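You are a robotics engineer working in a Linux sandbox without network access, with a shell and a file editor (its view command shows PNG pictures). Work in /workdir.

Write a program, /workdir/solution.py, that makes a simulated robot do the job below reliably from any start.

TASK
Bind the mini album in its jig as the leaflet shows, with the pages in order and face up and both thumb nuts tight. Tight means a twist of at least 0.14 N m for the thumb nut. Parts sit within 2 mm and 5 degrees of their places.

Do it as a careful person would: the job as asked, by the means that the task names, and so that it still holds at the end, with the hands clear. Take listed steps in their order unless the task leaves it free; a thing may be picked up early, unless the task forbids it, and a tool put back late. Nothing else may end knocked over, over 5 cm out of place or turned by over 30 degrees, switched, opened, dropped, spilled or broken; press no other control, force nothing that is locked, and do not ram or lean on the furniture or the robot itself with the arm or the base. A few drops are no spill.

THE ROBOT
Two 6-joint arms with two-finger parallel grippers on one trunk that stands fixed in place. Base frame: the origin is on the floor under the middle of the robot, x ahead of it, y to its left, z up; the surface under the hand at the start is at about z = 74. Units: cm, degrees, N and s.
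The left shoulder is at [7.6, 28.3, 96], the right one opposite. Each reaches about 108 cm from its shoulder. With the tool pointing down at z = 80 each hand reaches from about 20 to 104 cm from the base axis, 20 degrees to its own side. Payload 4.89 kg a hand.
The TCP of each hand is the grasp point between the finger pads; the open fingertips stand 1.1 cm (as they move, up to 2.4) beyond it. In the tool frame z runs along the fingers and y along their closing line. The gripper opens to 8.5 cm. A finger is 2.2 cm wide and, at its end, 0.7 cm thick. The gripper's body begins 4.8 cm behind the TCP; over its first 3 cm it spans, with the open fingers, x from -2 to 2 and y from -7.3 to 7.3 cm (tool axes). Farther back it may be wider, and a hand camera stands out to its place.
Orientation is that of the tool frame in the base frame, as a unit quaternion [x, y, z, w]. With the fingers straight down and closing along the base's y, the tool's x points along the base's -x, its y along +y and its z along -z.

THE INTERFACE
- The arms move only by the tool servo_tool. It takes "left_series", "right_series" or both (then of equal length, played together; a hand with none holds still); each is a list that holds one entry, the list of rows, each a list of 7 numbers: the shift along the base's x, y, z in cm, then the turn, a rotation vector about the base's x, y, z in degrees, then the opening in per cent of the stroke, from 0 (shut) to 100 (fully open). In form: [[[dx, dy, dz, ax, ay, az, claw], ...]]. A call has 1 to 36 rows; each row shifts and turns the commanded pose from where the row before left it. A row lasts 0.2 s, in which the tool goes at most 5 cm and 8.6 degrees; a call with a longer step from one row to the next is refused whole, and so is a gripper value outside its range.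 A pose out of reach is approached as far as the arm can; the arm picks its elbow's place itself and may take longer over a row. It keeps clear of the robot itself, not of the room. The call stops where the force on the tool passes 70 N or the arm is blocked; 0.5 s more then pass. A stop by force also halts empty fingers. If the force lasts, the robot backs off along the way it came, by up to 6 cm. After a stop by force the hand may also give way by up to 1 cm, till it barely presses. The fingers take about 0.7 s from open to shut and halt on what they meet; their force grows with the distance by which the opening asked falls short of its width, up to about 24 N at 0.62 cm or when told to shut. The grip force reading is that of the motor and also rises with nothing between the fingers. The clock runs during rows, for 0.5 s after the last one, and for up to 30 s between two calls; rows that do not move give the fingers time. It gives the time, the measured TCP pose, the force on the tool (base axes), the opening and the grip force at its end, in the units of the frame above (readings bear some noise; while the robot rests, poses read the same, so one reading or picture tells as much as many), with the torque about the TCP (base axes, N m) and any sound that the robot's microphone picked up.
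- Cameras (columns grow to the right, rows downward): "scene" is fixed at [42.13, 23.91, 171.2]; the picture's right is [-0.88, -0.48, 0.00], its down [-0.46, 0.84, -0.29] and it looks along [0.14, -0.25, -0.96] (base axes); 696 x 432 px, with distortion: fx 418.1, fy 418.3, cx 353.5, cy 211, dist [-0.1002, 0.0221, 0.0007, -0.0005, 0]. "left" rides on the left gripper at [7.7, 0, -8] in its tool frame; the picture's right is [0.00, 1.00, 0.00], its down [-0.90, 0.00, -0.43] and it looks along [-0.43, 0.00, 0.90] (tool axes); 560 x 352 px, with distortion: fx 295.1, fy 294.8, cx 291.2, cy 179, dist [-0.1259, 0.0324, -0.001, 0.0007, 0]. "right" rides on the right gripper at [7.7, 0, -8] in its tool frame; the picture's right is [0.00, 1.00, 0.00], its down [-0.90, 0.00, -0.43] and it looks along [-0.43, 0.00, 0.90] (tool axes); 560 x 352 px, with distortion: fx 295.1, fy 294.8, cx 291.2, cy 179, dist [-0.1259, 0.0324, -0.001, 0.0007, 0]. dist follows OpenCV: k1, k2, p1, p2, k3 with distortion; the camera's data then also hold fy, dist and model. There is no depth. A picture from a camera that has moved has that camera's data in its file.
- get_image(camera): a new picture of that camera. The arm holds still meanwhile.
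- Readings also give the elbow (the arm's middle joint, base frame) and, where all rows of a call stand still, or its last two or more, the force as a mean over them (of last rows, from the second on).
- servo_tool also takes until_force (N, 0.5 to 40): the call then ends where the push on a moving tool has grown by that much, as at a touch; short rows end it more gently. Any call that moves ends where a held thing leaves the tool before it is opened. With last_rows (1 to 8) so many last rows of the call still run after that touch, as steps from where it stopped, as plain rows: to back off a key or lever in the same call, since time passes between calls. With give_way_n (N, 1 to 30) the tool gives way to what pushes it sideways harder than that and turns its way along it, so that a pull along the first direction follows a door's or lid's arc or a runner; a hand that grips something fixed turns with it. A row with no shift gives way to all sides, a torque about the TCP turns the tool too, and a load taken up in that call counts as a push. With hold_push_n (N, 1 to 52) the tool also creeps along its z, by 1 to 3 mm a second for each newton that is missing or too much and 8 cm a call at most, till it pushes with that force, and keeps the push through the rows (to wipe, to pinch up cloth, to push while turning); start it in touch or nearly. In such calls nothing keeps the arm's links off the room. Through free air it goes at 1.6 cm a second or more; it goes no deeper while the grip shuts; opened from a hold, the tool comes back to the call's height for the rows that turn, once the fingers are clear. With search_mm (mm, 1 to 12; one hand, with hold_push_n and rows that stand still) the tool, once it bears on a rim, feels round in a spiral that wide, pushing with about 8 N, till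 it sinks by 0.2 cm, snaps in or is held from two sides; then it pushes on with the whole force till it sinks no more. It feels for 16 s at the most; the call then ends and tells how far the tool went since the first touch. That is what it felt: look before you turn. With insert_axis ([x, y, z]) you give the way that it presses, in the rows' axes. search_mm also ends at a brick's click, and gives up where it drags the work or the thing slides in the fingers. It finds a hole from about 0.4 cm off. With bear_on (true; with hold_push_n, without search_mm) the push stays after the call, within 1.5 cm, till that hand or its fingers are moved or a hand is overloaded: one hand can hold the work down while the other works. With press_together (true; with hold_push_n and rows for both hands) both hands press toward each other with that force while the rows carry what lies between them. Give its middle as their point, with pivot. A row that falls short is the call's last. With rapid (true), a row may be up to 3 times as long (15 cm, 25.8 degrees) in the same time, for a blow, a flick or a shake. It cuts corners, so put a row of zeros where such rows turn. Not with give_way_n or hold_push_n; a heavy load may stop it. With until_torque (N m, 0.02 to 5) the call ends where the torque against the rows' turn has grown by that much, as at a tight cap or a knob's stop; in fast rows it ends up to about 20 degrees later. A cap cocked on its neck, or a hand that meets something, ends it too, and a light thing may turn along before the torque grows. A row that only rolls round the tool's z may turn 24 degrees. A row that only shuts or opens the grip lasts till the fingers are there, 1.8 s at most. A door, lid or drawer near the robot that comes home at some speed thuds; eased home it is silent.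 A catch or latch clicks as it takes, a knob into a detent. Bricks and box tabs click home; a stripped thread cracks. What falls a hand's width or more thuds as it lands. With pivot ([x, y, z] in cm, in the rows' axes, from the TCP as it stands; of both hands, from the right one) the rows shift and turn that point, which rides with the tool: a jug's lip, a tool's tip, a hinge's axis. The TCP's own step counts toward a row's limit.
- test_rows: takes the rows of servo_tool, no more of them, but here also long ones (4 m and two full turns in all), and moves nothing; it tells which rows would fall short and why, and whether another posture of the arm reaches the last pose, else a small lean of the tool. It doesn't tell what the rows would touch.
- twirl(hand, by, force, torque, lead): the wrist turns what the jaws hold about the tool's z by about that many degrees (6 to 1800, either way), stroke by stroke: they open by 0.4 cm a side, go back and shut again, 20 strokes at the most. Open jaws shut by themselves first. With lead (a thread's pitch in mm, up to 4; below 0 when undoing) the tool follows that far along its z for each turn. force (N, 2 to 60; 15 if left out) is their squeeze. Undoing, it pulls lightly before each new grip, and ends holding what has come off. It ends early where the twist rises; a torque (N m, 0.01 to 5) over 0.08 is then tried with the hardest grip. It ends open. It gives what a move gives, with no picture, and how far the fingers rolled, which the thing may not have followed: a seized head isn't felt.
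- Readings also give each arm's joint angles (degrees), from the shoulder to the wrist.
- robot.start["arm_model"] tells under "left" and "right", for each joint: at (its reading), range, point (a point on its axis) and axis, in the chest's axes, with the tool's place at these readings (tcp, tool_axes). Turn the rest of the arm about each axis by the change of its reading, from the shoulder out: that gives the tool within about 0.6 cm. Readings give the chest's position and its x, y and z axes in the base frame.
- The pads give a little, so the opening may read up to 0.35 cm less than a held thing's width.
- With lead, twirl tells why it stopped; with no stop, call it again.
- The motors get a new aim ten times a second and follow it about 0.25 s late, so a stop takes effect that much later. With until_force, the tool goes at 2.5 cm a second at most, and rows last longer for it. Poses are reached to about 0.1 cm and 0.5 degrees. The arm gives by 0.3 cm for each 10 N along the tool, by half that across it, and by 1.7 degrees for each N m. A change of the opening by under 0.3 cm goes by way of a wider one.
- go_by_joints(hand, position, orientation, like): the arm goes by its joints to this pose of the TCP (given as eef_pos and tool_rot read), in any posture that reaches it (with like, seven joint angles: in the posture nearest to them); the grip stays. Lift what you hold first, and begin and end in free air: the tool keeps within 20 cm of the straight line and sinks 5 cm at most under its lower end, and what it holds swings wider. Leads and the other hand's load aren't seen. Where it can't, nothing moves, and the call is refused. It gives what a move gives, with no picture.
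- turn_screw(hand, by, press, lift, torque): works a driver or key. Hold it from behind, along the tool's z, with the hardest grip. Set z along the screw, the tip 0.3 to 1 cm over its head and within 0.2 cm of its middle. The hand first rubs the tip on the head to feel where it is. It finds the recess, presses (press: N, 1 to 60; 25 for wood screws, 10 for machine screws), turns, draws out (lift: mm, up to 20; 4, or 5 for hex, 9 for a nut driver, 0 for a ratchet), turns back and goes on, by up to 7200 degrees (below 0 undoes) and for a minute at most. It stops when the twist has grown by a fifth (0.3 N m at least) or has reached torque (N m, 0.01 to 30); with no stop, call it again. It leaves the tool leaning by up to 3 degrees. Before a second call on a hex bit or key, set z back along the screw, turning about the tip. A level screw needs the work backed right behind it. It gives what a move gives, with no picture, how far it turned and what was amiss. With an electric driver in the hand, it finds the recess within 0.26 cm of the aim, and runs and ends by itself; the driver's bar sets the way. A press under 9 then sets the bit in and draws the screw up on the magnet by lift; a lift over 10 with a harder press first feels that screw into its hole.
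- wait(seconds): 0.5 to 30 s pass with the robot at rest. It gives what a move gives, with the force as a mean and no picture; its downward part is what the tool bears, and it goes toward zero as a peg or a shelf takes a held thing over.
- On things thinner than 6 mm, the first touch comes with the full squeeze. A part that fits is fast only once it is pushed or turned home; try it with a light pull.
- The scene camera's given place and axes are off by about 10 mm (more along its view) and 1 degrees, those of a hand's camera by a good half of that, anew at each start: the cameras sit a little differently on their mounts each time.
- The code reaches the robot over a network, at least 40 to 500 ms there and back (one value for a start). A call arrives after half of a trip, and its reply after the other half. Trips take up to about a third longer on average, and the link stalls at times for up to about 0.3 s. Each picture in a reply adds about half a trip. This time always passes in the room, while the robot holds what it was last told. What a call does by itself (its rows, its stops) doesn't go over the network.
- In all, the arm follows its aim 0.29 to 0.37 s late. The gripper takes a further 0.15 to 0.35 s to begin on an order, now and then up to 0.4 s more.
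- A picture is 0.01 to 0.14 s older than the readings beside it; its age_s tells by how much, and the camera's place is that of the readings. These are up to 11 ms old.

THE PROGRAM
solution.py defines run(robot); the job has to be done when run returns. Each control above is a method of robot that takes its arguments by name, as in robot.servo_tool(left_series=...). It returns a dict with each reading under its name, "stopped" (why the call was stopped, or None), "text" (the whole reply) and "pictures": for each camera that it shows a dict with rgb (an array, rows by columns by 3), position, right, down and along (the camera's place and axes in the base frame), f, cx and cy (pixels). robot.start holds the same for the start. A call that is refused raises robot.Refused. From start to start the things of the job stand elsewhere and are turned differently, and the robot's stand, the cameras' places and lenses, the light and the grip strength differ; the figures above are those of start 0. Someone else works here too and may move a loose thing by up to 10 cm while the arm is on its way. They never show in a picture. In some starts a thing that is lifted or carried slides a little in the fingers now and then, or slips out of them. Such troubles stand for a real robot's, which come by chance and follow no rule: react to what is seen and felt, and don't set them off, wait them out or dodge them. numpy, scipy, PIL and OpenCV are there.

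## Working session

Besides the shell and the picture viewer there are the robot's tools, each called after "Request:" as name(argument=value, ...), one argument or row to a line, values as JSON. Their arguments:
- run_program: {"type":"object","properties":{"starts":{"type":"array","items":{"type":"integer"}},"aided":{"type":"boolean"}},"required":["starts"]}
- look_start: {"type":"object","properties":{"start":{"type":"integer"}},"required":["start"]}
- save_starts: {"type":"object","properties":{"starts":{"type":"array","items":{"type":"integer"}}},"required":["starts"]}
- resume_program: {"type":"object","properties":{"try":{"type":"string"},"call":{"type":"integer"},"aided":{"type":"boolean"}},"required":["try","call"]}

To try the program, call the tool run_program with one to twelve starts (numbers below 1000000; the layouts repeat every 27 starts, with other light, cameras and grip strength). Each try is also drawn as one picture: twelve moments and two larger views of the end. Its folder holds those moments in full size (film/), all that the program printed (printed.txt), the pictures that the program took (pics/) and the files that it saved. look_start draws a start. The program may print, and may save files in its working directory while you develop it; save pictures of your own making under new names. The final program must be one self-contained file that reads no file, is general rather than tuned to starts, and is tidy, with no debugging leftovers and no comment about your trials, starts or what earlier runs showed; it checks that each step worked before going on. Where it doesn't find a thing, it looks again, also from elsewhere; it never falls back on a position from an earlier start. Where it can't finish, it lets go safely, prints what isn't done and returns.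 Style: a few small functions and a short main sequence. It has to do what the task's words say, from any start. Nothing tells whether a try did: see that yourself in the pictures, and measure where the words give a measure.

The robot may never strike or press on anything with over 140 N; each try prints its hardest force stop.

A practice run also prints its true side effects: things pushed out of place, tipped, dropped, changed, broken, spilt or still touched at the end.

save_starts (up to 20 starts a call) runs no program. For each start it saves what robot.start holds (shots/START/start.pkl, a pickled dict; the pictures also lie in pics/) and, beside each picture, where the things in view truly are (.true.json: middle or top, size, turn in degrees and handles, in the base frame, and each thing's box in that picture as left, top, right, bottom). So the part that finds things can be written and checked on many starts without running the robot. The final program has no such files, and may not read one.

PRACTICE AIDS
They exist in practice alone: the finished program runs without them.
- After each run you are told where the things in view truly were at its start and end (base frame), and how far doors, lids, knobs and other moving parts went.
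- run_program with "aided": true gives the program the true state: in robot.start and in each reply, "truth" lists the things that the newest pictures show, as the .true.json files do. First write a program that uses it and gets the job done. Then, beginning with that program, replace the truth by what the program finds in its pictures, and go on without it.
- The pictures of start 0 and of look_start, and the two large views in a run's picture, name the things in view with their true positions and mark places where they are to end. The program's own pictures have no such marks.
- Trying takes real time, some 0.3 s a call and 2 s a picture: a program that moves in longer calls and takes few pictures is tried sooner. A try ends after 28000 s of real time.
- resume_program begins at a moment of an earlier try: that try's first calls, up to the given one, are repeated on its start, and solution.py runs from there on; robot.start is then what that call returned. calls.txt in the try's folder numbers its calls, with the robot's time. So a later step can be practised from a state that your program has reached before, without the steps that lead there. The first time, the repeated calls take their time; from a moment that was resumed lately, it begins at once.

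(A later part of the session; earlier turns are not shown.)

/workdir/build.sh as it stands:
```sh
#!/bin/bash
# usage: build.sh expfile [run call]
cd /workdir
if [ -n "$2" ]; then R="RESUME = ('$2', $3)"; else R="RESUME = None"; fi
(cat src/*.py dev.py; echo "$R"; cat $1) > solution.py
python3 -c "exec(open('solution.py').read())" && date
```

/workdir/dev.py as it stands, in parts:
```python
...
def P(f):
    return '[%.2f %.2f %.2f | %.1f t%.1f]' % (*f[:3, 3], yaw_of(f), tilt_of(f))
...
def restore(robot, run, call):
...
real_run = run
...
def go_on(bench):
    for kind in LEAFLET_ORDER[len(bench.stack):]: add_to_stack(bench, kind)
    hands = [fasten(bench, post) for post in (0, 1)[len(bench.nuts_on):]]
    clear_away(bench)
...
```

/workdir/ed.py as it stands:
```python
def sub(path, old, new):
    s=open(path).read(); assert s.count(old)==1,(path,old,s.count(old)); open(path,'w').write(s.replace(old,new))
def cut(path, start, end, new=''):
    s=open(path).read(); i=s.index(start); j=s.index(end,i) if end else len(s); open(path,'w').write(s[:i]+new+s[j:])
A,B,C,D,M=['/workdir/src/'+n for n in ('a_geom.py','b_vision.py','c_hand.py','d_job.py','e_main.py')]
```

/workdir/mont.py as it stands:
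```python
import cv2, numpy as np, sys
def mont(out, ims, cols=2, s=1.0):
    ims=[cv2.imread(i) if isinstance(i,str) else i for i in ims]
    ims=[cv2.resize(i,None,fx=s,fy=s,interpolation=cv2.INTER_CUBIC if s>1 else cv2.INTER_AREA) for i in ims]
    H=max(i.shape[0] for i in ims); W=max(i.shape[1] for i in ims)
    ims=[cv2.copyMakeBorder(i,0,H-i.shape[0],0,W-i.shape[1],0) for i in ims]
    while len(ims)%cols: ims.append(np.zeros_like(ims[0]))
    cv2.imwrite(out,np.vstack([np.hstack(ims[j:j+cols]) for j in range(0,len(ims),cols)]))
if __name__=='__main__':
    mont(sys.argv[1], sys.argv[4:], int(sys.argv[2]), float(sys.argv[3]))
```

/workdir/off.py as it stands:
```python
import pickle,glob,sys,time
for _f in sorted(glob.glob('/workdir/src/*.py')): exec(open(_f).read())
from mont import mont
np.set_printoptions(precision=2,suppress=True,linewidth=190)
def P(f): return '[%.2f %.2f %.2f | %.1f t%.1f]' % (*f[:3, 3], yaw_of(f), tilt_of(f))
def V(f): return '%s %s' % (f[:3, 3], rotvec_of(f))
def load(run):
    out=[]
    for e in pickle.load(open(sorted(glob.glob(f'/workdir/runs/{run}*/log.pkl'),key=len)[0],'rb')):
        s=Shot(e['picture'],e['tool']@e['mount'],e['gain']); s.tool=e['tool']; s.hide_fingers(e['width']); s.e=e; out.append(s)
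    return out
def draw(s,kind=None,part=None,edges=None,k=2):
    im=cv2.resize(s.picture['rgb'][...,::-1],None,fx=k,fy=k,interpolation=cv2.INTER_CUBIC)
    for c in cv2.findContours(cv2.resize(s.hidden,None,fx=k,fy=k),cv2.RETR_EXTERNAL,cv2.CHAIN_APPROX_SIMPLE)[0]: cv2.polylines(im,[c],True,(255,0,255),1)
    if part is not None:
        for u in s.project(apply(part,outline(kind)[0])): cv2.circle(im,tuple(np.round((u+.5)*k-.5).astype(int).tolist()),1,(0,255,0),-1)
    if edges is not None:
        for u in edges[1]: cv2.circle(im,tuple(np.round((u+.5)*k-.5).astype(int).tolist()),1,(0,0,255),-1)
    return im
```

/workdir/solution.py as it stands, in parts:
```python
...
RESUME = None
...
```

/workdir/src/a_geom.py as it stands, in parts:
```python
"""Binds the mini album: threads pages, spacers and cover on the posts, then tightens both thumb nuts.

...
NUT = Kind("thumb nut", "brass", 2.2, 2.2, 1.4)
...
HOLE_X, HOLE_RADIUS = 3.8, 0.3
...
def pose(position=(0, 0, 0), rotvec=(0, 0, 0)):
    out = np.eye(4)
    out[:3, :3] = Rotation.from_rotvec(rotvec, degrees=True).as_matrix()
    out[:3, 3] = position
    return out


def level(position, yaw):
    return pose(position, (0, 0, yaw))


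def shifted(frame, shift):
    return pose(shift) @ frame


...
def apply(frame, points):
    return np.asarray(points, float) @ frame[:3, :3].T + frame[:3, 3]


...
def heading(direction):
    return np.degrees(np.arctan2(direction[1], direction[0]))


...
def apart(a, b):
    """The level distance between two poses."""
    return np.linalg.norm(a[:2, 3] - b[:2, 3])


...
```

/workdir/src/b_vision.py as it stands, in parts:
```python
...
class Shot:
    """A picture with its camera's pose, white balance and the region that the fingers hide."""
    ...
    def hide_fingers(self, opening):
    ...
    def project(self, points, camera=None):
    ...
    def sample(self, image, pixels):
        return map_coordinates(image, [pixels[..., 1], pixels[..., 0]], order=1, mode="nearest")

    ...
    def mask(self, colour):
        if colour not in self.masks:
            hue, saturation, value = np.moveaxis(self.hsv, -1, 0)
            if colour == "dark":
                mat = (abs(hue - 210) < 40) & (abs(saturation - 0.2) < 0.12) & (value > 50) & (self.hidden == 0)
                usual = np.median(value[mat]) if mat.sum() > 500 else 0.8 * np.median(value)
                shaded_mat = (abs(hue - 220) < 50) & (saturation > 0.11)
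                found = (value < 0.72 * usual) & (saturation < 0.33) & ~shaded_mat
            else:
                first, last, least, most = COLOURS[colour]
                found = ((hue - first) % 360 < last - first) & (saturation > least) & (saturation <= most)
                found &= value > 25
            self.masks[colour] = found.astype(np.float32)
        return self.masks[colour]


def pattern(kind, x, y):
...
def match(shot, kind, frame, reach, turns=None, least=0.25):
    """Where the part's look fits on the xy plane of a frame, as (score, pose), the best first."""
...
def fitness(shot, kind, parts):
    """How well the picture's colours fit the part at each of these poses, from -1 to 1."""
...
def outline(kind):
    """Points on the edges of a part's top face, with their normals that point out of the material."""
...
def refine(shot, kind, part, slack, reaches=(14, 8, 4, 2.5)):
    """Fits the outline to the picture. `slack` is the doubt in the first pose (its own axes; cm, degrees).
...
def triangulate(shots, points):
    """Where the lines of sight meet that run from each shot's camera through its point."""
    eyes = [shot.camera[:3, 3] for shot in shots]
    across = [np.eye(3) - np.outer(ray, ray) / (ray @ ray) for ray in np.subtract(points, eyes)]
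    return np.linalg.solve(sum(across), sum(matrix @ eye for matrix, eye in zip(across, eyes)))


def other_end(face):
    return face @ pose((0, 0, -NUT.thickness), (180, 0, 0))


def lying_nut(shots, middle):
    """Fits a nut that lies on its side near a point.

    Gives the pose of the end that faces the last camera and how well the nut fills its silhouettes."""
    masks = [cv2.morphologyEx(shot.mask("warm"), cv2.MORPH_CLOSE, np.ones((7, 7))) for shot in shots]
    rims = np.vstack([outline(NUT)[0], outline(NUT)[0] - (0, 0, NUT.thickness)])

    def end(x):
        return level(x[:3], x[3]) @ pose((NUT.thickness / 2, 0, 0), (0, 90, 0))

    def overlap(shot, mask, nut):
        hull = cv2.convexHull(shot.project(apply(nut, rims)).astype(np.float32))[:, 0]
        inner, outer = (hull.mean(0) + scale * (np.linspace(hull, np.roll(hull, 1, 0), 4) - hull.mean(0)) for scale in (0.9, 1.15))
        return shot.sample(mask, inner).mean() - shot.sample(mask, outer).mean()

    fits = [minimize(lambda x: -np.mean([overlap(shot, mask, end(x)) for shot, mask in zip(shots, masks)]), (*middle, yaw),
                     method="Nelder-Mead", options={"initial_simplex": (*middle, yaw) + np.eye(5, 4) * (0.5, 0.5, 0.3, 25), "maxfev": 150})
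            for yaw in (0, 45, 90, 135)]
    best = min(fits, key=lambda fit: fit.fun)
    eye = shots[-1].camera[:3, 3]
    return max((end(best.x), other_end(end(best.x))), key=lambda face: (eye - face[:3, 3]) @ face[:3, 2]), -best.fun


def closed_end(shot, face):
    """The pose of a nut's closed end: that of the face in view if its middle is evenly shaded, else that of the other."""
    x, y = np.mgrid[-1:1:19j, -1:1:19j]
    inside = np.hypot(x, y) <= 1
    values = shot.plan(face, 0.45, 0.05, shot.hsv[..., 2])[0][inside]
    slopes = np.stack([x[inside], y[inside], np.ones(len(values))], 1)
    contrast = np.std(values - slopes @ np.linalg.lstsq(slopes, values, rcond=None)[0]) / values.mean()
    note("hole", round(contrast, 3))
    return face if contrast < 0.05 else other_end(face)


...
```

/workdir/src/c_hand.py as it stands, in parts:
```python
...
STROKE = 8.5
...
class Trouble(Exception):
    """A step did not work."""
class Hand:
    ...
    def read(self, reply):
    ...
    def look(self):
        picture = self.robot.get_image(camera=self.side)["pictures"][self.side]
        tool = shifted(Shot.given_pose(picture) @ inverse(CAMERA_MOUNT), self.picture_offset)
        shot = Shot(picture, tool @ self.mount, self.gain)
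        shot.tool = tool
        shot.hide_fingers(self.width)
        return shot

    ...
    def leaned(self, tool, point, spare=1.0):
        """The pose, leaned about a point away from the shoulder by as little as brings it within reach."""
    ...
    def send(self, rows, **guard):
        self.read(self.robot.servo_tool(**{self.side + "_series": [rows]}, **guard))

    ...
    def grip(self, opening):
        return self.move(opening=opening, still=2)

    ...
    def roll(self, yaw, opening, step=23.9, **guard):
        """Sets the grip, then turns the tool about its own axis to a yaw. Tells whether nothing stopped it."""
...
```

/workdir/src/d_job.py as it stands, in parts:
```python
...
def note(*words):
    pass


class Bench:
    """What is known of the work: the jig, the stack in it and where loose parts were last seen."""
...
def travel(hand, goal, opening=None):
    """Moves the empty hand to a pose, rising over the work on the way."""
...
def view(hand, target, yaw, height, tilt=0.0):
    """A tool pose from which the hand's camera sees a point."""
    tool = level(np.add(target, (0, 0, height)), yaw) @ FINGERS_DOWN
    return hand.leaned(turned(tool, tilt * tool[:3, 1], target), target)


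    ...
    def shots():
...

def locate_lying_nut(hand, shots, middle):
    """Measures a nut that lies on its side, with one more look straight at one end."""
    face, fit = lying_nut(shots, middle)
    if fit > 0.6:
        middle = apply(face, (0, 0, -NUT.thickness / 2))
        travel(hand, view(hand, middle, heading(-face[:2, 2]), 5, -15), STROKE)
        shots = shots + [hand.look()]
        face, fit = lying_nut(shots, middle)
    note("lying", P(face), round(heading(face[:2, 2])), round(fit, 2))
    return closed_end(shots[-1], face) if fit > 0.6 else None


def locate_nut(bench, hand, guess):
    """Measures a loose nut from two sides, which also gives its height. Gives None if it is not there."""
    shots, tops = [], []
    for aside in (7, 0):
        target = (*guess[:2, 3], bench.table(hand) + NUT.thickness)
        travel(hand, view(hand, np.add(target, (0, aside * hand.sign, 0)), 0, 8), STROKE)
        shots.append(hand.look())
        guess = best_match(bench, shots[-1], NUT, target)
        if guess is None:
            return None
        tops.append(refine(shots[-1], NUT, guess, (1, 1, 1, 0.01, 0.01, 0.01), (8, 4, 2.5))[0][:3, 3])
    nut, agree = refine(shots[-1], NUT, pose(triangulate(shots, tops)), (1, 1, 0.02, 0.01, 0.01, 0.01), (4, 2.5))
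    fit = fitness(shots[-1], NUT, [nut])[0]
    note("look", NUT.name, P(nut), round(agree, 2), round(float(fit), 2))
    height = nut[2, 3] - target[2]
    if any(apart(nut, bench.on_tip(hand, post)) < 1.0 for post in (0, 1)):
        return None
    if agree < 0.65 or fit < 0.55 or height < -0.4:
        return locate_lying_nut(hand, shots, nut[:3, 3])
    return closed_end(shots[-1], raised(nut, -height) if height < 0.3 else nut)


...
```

```bash
cd /workdir; for s in 0 3 18 9; do echo == $s; awk '/MARK/{p=1} p' runs/027_start$s/notes.txt | grep -vE "^above" | sed 's/stopped in.*//; s/thumb nut//; s/F \[[^]]*\]//; s/  */ /g; s/ | -*0.0 t0.0//' | cut -c1-70 | tr '\n' ';' ; echo; done; grep -h SHORT -A12 runs/027_start14/notes.txt | cut -c1-250 | tail -8
```

```text
== 0
MARK 43 nuts;look [84.57 25.08 75.31] 0.92 1.0;hole 0.005;grip [83.82 25.16 76.79] w 2.2 ;
== 3
MARK 43 nuts;look [82.04 10.40 75.25] 0.88 1.0;hole 0.007;grip [81.25 10.67 76.85] w 2.15 ;laid [66.13 5.84 76.29] w 2.15 ;look [66.19 4.14 75.73] 0.25 0.78;lying [66.33 3.14 75.08 | 87.0 t90.0] -93 0.95;hole 0.154;grip [66.4 3.02 77.03] w 2.14 ;laid [66.24 3.76 76.29] w 2.14 ;look [66.23 2.24 75.41] 0.79 0.97;hole 0.325;grip [65.64 2.6 76.8 ] w 2.06 ;laid [66.1 1.82 76.29] w 2.06 ;look [66.33 0.53 74.78] 0.29 0.55;lying [66.10 -0.37 75.06 | 92.6 t90.0] -87 0.99;hole 0.013;grip [66.04 -0.6 76.75] w 2.15 ;look [65.94 0.60 75.41] 0.96 0.98;hole 0.329;grip [65.3 0.97 76.89] w 2.07 ;laid [66.15 -0.08 76.33] w 2.07 ;look [66.53 -1.34 74.84] 0.38 0.7;lying [66.30 -0.89 75.11 | 91.7 t90.0] 92 0.94;hole 0.139;grip [66.36 -2.59 77.02] w 2.16 ;laid [65.99 -2.01 76.28] w 2.16 ;look [66.12 -0.35 75.23] 0.96 1.0;hole 0.009;grip [66.17 -0.2 76.64] w 2.16 ;look [82.15 -14.42 75.30] 0.92 0.95;hole 0.008;grip [ 82.11 -14.51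 76.72] w 2.16 ;look [82.48 2.55 75.39] 0.62 0.77;lying [81.68 2.60 75.11 | -6.0 t90.0] 174 0.64;hole 0.044;touch [81.34 2.61 77.73] w 3.49 ;touch again [81.23 2.56 77.78] w 2.8 ;grip [81.17 2.63 77.97] w 1.65 ;look [82.71 2.44 75.33] 0.5 0.82;lying [81.86 2.56 75.15 | -8.3 t90.0] 172 0.68;hole 0.06;grip [83.08 2.42 77.14] w 2.2 ;laid [66.28 1.67 76.34] w 2.2 ;look [66.40 0.36 75.42] 0.67 0.98;hole 0.323;grip [65.83 -0.25 76.88] w 2.09 ;laid [66.14 -0.06 76.31] w 1.95 ;look [65.91 1.92 76.33] 0.33 0.58;lying [66.34 0.88 75.08 | 83.1 t90.0] -97 1.0;hole 0.199;grip [66.46 2.39 76.89] w 2.15 ;laid [65.99 1.88 76.27] w 2.15 ;look [66.06 0.37 75.27] 0.96 1.0;hole 0.009;
== 18
MARK 43 nuts;look [96.08 -2.20 75.26] 1.0 0.9;hole 0.012;grip [95.24 -2.57 76.86] w 2.16 ;laid [76.1 2.05 76.51] w 2.16 ;look [76.16 3.82 75.23] 0.38 0.68;lying [75.92 4.62 75.39 | 93.4 t90.0] 93 0.96;hole 0.161;grip [75.88 4.64 77.04] w 2.19 ;laid [76.14 5.84 76.3 ] w 2.19 ;look [75.94 4.45 75.53] 0.96 0.99;hole 0.31;grip [75.22 4.83 77.06] w 2.03 ;look [74.53 -0.60 75.27] 0.88 1.0;hole 0.009;grip [74.51 -0.58 76.65] w 2.15 ;look [75.35 -10.17 75.20] 0.83 1.0;hole 0.01;grip [ 75.34 -10.16 76.69] w 2.16 ;look [72.80 5.23 75.52] 0.96 1.0;hole 0.313;grip [72.03 5.64 76.94] w 2.03 ;laid [72.06 6.04 76.45] w 1.97 ;look [71.63 4.66 76.03] 0.38 0.78;lying [71.97 5.08 75.32 | 89.4 t90.0] 89 0.83;hole 0.11;grip [71.96 3.5 77.17] w 2.18 ;laid [72.06 5.91 76.29] w 2.18 ;look [71.99 4.02 75.44] 0.96 1.0;hole 0.011;
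== 9
MARK 59 nuts;look [80.66 24.16 75.17] 0.33 0.49;lying [80.26 24.68 74.39 | 118.7 t90.0] 119 0.3;look [53.79 25.64 75.35] 0.96 0.99;hole 0.012;grip [53.16 25.91 76.82] w 2.19 ;laid [57.24 14.97 76.28] w 2.19 ;look [56.71 13.44 76.15] 0.38 0.75;lying [57.06 12.39 75.16 | 87.5 t90.0] -92 0.95;hole 0.167;grip [57.25 12.28 76.88] w 2.18 ;laid [57.2 12.76 76.29] w 2.18 ;look [57.14 11.57 75.41] 0.96 0.94;hole 0.327;grip [56.31 12.02 76.91] w 2.07 ;laid [57.05 10.85 76.42] w 2.07 ;look [57.11 8.96 75.09] 0.29 0.79;lying [56.88 9.74 75.19 | 91.1 t90.0] 91 0.97;hole 0.153;grip [56.97 8.12 77.01] w 2.14 ;laid [57.24 8.85 76.29] w 2.14 ;look [57.28 7.17 75.23] 1.0 1.0;hole 0.006;grip [57.28 7.23 76.73] w 2.17 ;look [57.60 -8.81 75.32] 0.88 1.0;hole 0.012;grip [57.64 -8.78 76.96] w 2.16 ;look [79.03 -3.64 75.46] 0.58 0.98;lying [78.33 -4.17 75.00 | 34.0 t90.0] -146 0.89;hole 0.203;grip [79.37 -3.46 76.89] w 1.95 ;laid [83.08 -3.17 76.29] w 1.95 ;look [82.92 -1.38 75.13] 0.29 0.76;lying [82.82 -0.95 75.16 | 95.7 t90.0] 96 0.99;hole 0.01;grip [82.86 -0.79 77.05] w 2.18 ;laid [83.21 -0.96 76.3 ] w 2.18 ;look [83.16 0.83 75.26] 0.92 1.0;hole 0.005;
right_wrist_torque: [-0.03, -0.01, 0.03]
right_width: 8.53
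right_grasp_force: 0.1
right_joint angles: [-9.3, -1.3, 0.0, 117.3, 116.1, 89.9, -9.4]
right_elbow: [5.49, -41.17, 138.69]
left joints allow a turn about the tool's z of: [170.0, -170.0]
chest position: [0.0, -0.0, 96.0]
chest axes: [[1.0, 0.0, 0.0], [0.0, 1.0, 0.0], [0.0, 0.0, 1.0]]
```

```bash
cd /workdir; cat > /tmp/v.py <<'E'
exec(open('/workdir/off.py').read())
ims=[]
def crop(s,p):
    x,y=s.project(np.array(p)).astype(int); x=np.clip(x,40,520); y=np.clip(y,40,312)
    ims.append(cv2.resize(s.picture['rgb'][y-40:y+40,x-40:x+40,::-1],None,fx=3,fy=3,interpolation=cv2.INTER_CUBIC))
    for m in ('brass',): ims.append(cv2.resize(cv2.cvtColor((s.mask(m)[y-40:y+40,x-40:x+40]*255).astype(np.uint8),cv2.COLOR_GRAY2BGR),None,fx=3,fy=3))
for run,p in (('027_start3',(84.6,-12.2,75.1)),('027_start18',(92.7,2.6,75.1)),('027_start9',(56.5,12.2,75.1))):
    L=load(run)
    for i,s in enumerate(L):
        if s.e['who']=='overview' and i>25:
            print(run,i,s.project(np.array(p)),[(round(float(a),2),b[:2,3]) for a,b in match(s,NUT,level((76,0,75.4),0),42,least=0.2)][:4]); crop(s,p)
            if run=='027_start3':
                crop(s,(82.5,2.5,75.1))
L=load('027_start3')
for i,s in enumerate(L):
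    if s.e['who']=='locate_lying_nut' and '0.6' in s.e['notes'][0][-5:]: crop(s,(82.5,2.5,75.1)); crop(L[i-1],(82.5,2.5,75.1))
mont('my/t.png',ims,8)
E
python3 /tmp/v.py
```

```text
027_start3 30 [292.12 223.8 ] [(0.95, array([66. ,  0.5])), (0.91, array([ 82.  , -14.25])), (0.21, array([82.75, 17.  ])), (0.2, array([ 85.75, -25.25]))]
027_start3 38 [291.88 223.1 ] [(0.88, array([ 82.  , -14.25])), (0.36, array([ 84.5 , -12.25])), (0.21, array([82.75, 18.25]))]
027_start3 41 [293.62 222.26] [(0.7, array([82.75,  2.25])), (0.36, array([ 84.5 , -12.25])), (0.24, array([83.  , 19.75])), (0.2, array([82.75, 17.  ]))]
027_start3 45 [120.7  221.19] [(0.69, array([ 84.25, -11.75])), (0.65, array([82.75,  2.5 ])), (0.49, array([84.25, 26.25])), (0.35, array([86.25, 26.25]))]
027_start18 27 [242.72 204.61] [(0.48, array([91.75, 27.25])), (0.45, array([75.5, -9.5])), (0.45, array([74.75, -0.25])), (0.38, array([91.5 , 17.25]))]
027_start18 30 [414.43 211.22] [(0.62, array([ 75.5, -10. ])), (0.38, array([92.5,  2.5]))]
027_start18 33 [414.6  212.27] [(0.93, array([73.  ,  5.25])), (0.39, array([92.25,  2.5 ]))]
027_start9 26 [ 683.67 -168.16] [(0.86, array([105.75,  -2.5 ])), (0.38, array([106.,   4.]))]
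027_start9 27 [510.22  81.59] [(0.78, array([57.75, -8.75])), (0.24, array([79.75, 26.75]))]
027_start9 42 [278.65   0.09] [(0.7, array([57.75, -8.  ])), (0.48, array([80.5 , 34.25])), (0.3, array([79.75, 24.25])), (0.27, array([79.5 , 26.75]))]
027_start9 45 [517.21  -7.89] [(0.99, array([78.75, -3.75]))]
```

View /workdir/my/t.png

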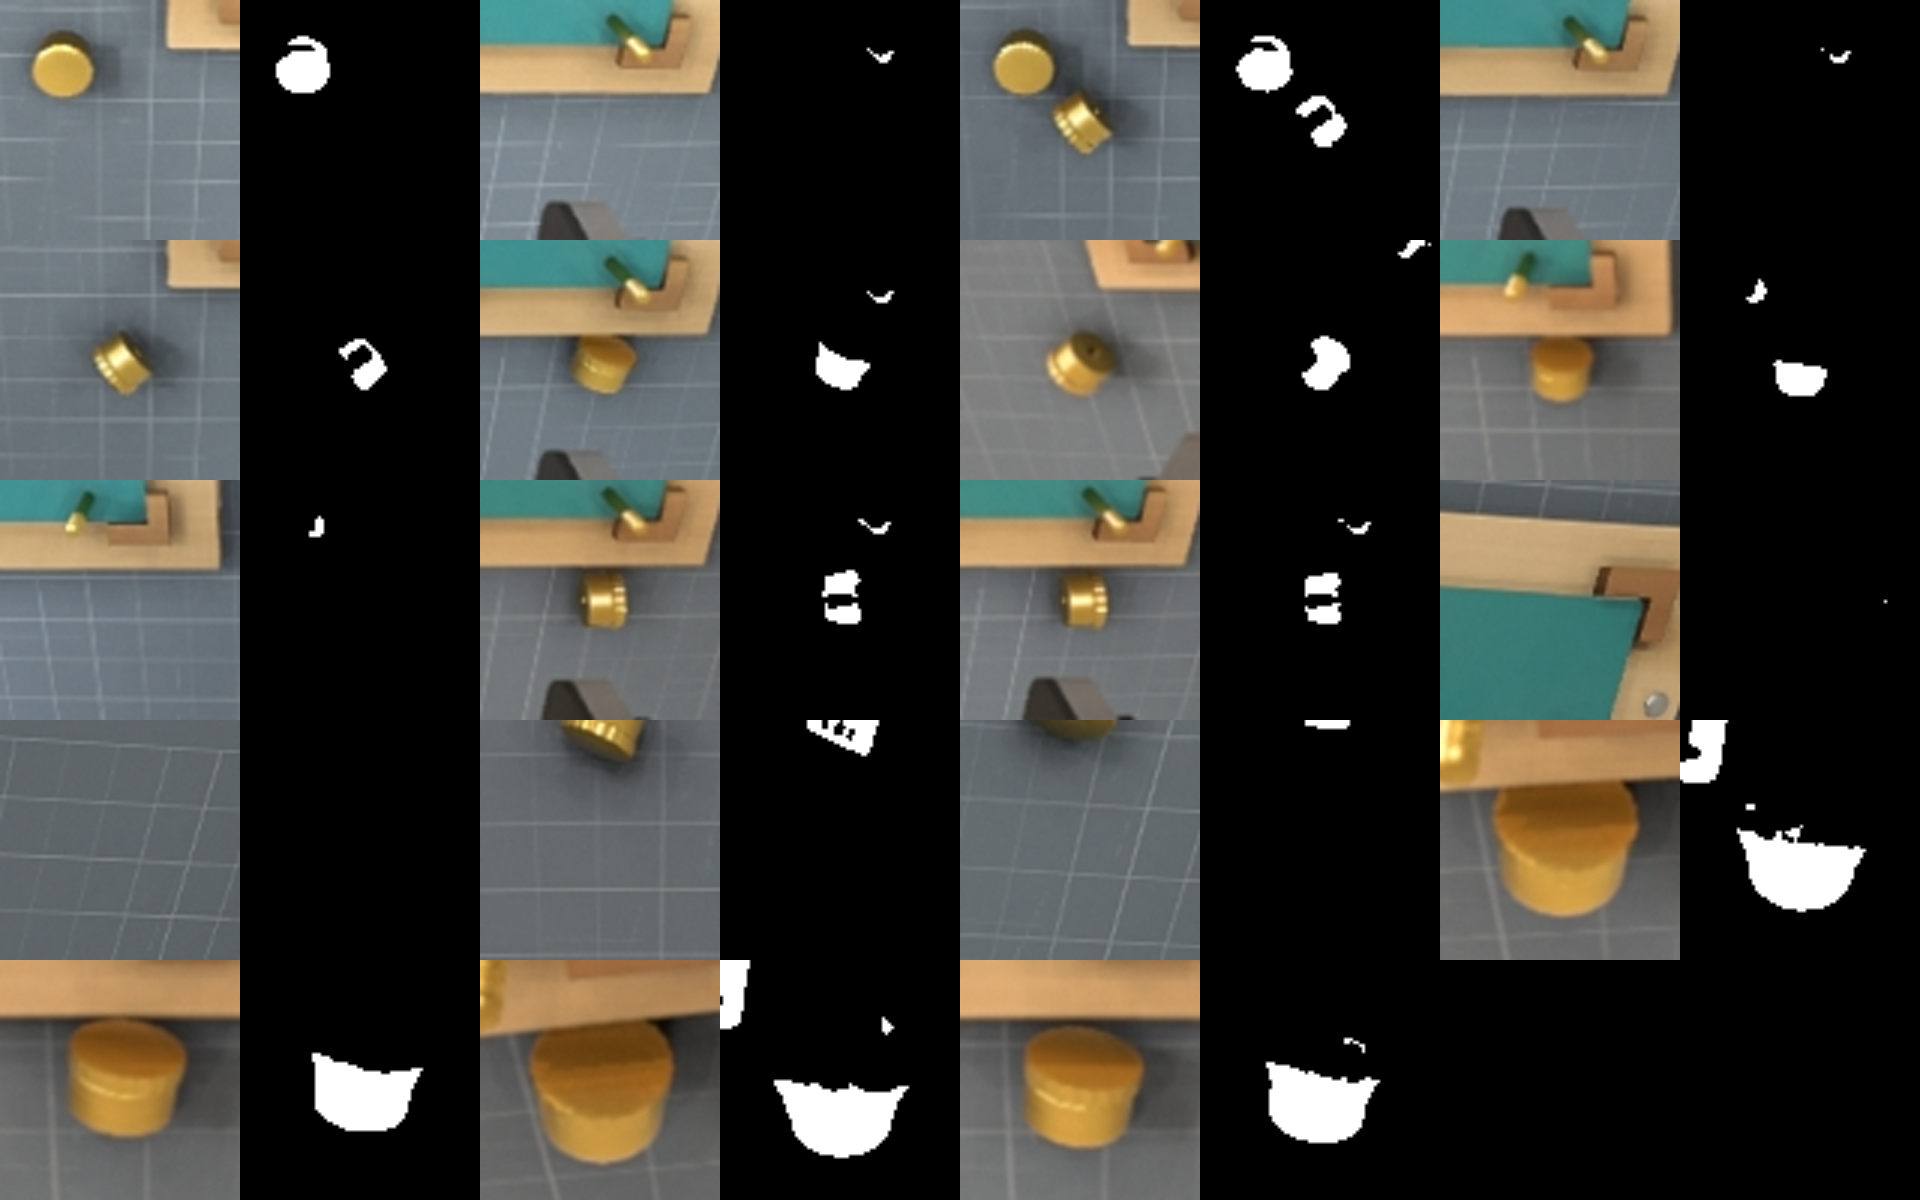

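```bash
cd /workdir; python3 - <<'E'
exec(open('/workdir/ed.py').read())
sub(B,'''            self.masks[colour] = found.astype(np.float32)
''','''            self.masks[colour] = found.astype(np.float32)
            if colour in ("brass", "warm"):  # bridges the highlights
                self.masks[colour] = cv2.morphologyEx(self.masks[colour], cv2.MORPH_CLOSE, np.ones((7, 7)))
''')
cut(B,'def lying_nut','def closed_end','''def silhouette_fit(shots, nut):
    """How well a nut at this pose fills its silhouettes, up to 1."""
    rims = apply(nut, np.vstack([outline(NUT)[0], outline(NUT)[0] - (0, 0, NUT.thickness)]))
    scores = []
    for shot in shots:
        hull = cv2.convexHull(shot.project(rims).astype(np.float32))[:, 0]
        rays = np.linspace(hull, np.roll(hull, 1, 0), 4) - hull.mean(0)
        inner, outer = (shot.sample(shot.mask("warm"), hull.mean(0) + scale * rays).mean() for scale in (0.9, 1.15))
        scores.append(inner - outer)
    return np.mean(scores)


def lying_nut(shots, middle):
    """Fits a nut that lies on its side near a point. Gives the pose of the end that faces the last camera."""
    def end(x):
        return level(x[:3], x[3]) @ pose((NUT.thickness / 2, 0, 0), (0, 90, 0))

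    fits = [minimize(lambda x: -silhouette_fit(shots, end(x)), (*middle, yaw), method="Nelder-Mead",
                     options={"initial_simplex": (*middle, yaw) + np.eye(5, 4) * (0.5, 0.5, 0.3, 25), "maxfev": 150})
            for yaw in (0, 45, 90, 135)]
    best = end(min(fits, key=lambda fit: fit.fun).x)
    return max((best, other_end(best)), key=lambda face: (shots[-1].camera - face)[:3, 3] @ face[:3, 2])


''')
E
cat > /tmp/v.py <<'E'
exec(open('/workdir/off.py').read())
import re
rows=[]
for r in sorted(glob.glob('runs/027_*'))+sorted(glob.glob('runs/022_start1*')):
    raw=pickle.load(open(r+'/log.pkl','rb'))
    def mk(e):
        s=Shot(e['picture'],e['tool']@e['mount'],e['gain']); s.tool=e['tool']; s.hide_fingers(e['width']); return s
    for i,e in enumerate(raw):
        if e['who']=='locate_nut' and e.get('notes'):
            n=[float(x) for x in re.findall(r'-?\d+\.?\d*',e['notes'][0])]
            ss=[mk(x) for x in raw[i-1:i+1]]
            lab='lying' if n[-2]<0.65 else 'head' if float(e['notes'][1].split()[1])>0.05 else 'up'
            tgt=level((n[0],n[1],75.4),0); tops=[]
            for s in ss:
                f=match(s,NUT,tgt,3,least=0.35)
                if not f: break
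                tops.append(refine(s,NUT,f[0][1],(1,1,1,.01,.01,.01),(8,4,2.5))[0][:3,3])
            if len(tops)<2: print('no match',r,i); continue
            nut,ag=refine(ss[-1],NUT,pose(triangulate(ss,tops)),(1,1,.02,.01,.01,.01),(4,2.5))
            rows.append((lab,ag,silhouette_fit(ss,nut),silhouette_fit(ss,lying_nut(ss,nut[:3,3]))))
for lab in ('up','head','lying'):
    print(lab,' '.join('%.2f/%.2f/%.2f'%x[1:] for x in sorted(rows,key=lambda x:x[1]) if x[0]==lab))
for run,p in (('027_start3',(84.6,-12.2,75.1)),('027_start18',(92.7,2.6,75.1))):
    for i,s in enumerate(load(run)):
        if s.e['who']=='overview' and i>29 or i in (8,9,18,19): print(run,i,[(round(float(a),2),*np.round(b[:2,3]).astype(int).tolist()) for a,b in match(s,NUT,level((76,0,75.4),0),42,least=0.4)])
E
python3 /tmp/v.py
```

```text
Traceback (most recent call last):
  File "/tmp/v.py", line 12, in <module>
    lab='lying' if n[-2]<0.65 else 'head' if float(e['notes'][1].split()[1])>0.05 else 'up'
                                                   ~~~~~~~~~~^^^
IndexError: list index out of range
```

```bash
cd /workdir; sed -i "s/'head' if float/'head' if len(e['notes'])>1 and e['notes'][1][:4]=='hole' and float/" /tmp/v.py; python3 /tmp/v.py
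```

```text
up 0.83/0.98/0.86 0.88/0.98/0.86 0.88/0.98/0.87 0.88/0.94/0.88 0.88/0.94/0.87 0.88/0.97/0.79 0.88/0.99/0.85 0.88/0.95/0.96 0.88/0.92/0.86 0.88/0.93/0.88 0.92/0.87/0.87 0.92/0.90/0.80 0.92/0.95/0.87 0.92/0.94/0.85 0.92/0.93/0.89 0.96/0.94/0.87 0.96/0.98/0.85 0.96/0.97/0.86 0.96/0.93/0.89 0.96/0.96/0.90 1.00/0.80/0.97 1.00/0.96/0.90 1.00/0.82/0.94 1.00/0.84/0.94 1.00/0.94/0.91 1.00/0.94/0.89 1.00/0.98/0.96 1.00/0.89/0.97 1.00/0.76/0.77 1.00/0.96/0.86 1.00/0.98/0.84 1.00/0.92/0.93
head 0.67/1.00/0.83 0.79/1.00/0.89 0.88/1.00/0.92 0.96/1.00/0.88 0.96/1.00/0.83 0.96/1.00/0.84 0.96/1.00/0.90 0.96/1.00/0.84
lying 0.21/0.50/0.91 0.21/0.36/0.99 0.25/0.36/0.76 0.25/0.48/0.91 0.25/0.42/0.95 0.25/0.39/0.99 0.25/0.04/0.17 0.25/0.26/0.95 0.25/0.33/0.99 0.29/0.37/0.97 0.29/0.36/0.99 0.29/0.33/0.95 0.33/0.41/0.96 0.33/0.47/0.97 0.38/0.34/0.99 0.38/0.22/0.98 0.42/0.43/0.79 0.42/0.45/0.88 0.46/0.55/0.64 0.50/0.62/0.70 0.58/1.00/0.83
027_start3 8 [(0.85, 82, 10), (0.76, 82, -14), (0.74, 114, 2), (0.47, 84, 26)]
027_start3 9 [(0.99, 82, 10), (0.8, 82, -14), (0.46, 84, 26), (0.44, 83, 21)]
027_start3 18 [(0.86, 82, -14), (0.85, 109, -7), (0.81, 109, -14)]
027_start3 19 [(1.0, 82, -14), (0.92, 82, 10)]
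027_start3 30 [(0.99, 66, 0), (0.94, 82, -14)]
027_start3 38 [(0.93, 82, -14), (0.65, 84, -12)]
027_start3 41 [(0.7, 83, 2), (0.67, 84, -12)]
027_start3 45 [(0.78, 84, -12), (0.65, 83, 2), (0.5, 84, 26)]
027_start18 8 [(0.87, 96, -2), (0.48, 92, 27)]
027_start18 9 [(0.63, 75, -10), (0.5, 96, -2)]
027_start18 18 [(0.97, 96, -2)]
027_start18 19 [(0.82, 75, -10), (0.58, 96, -3)]
027_start18 30 [(0.72, 92, 2), (0.62, 76, -10)]
027_start18 33 [(0.96, 73, 5), (0.79, 92, 2)]
```

```bash
cd /workdir; python3 - <<'E'
exec(open('/workdir/ed.py').read())
cut(D,'def locate_lying_nut','def locate_nut','''def locate_lying_nut(hand, shots, middle):
    """Measures a nut that lies on its side, with one more look straight at one end."""
    face = lying_nut(shots, middle)
    if silhouette_fit(shots, face) > 0.6:
        middle = apply(face, (0, 0, -NUT.thickness / 2))
        travel(hand, view(hand, middle, heading(-face[:2, 2]), 5, -15), STROKE)
        shots = shots + [hand.look()]
        face = lying_nut(shots, middle)
    note("lying", P(face), round(heading(face[:2, 2])), round(silhouette_fit(shots, face), 2))
    return closed_end(shots[-1], face) if silhouette_fit(shots, face) > 0.6 else None


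''')
sub(D,'''    fit = fitness(shots[-1], NUT, [nut])[0]
    note("look", NUT.name''','''    fit = silhouette_fit(shots, nut)
    note("look", NUT.name''')
sub(D,'if agree < 0.65 or fit < 0.55 or height < -0.4:','if agree < (0.5 if fit > 0.85 else 0.7) or height < -0.4:')
E
cat > exp8.py <<'E'
def main(robot):
    global carry
    rng = np.random.default_rng(int(abs(robot.start['right_eef_pos'][0] * 100 + robot.start['right_force'][0] * 1000)))
    plain = carry; done = set(); holder = {}
    def dropping(hand, kind, goal):
        bench = holder['bench']; key = len(bench.stack) + len(bench.nuts_on)
        if key in done or rng.random() < 0.35:
            done.add(key); return plain(hand, kind, goal)
        done.add(key)
        start = hand.aim
        share = max(0.0, 1 - (kind.length / 2 + HOLE_X + 2.5) / max(apart(start, goal), 0.1))
        climb = shifted(start, np.r_[share * (goal - start)[:2, 3], max(0.0, goal[2, 3] - start[2, 3])])
        climb = hand.leaned(climb, climb[:3, 3])
        rows = hand.rows(start, climb, 3.0) + hand.rows(climb, goal, 3.0)
        n = min(len(rows), int(rng.integers(1, len(rows) + 2)))
        old = hand.opening; rows = rows[:n]
        hand.send(rows); hand.aim = hand.tool
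        hand.grip(min(STROKE, hand.width + 1.5)); hand.grip(old)
        note('x DROP', kind.name, '%.0f %.0f %.0f' % tuple(hand.tool[:3, 3] - bench.jig[:3, 3]))
        raise Trouble('dropped')
    carry = dropping
    init = Bench.__init__
    def init2(self, robot): init(self, robot); holder['bench'] = self
    Bench.__init__ = init2
    if RESUME:
        holder['bench'] = restore(robot, *RESUME); go_on(holder['bench'])
    else: real_run(robot)
E
./build.sh exp8.py
```

```text
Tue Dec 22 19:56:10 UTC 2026
```

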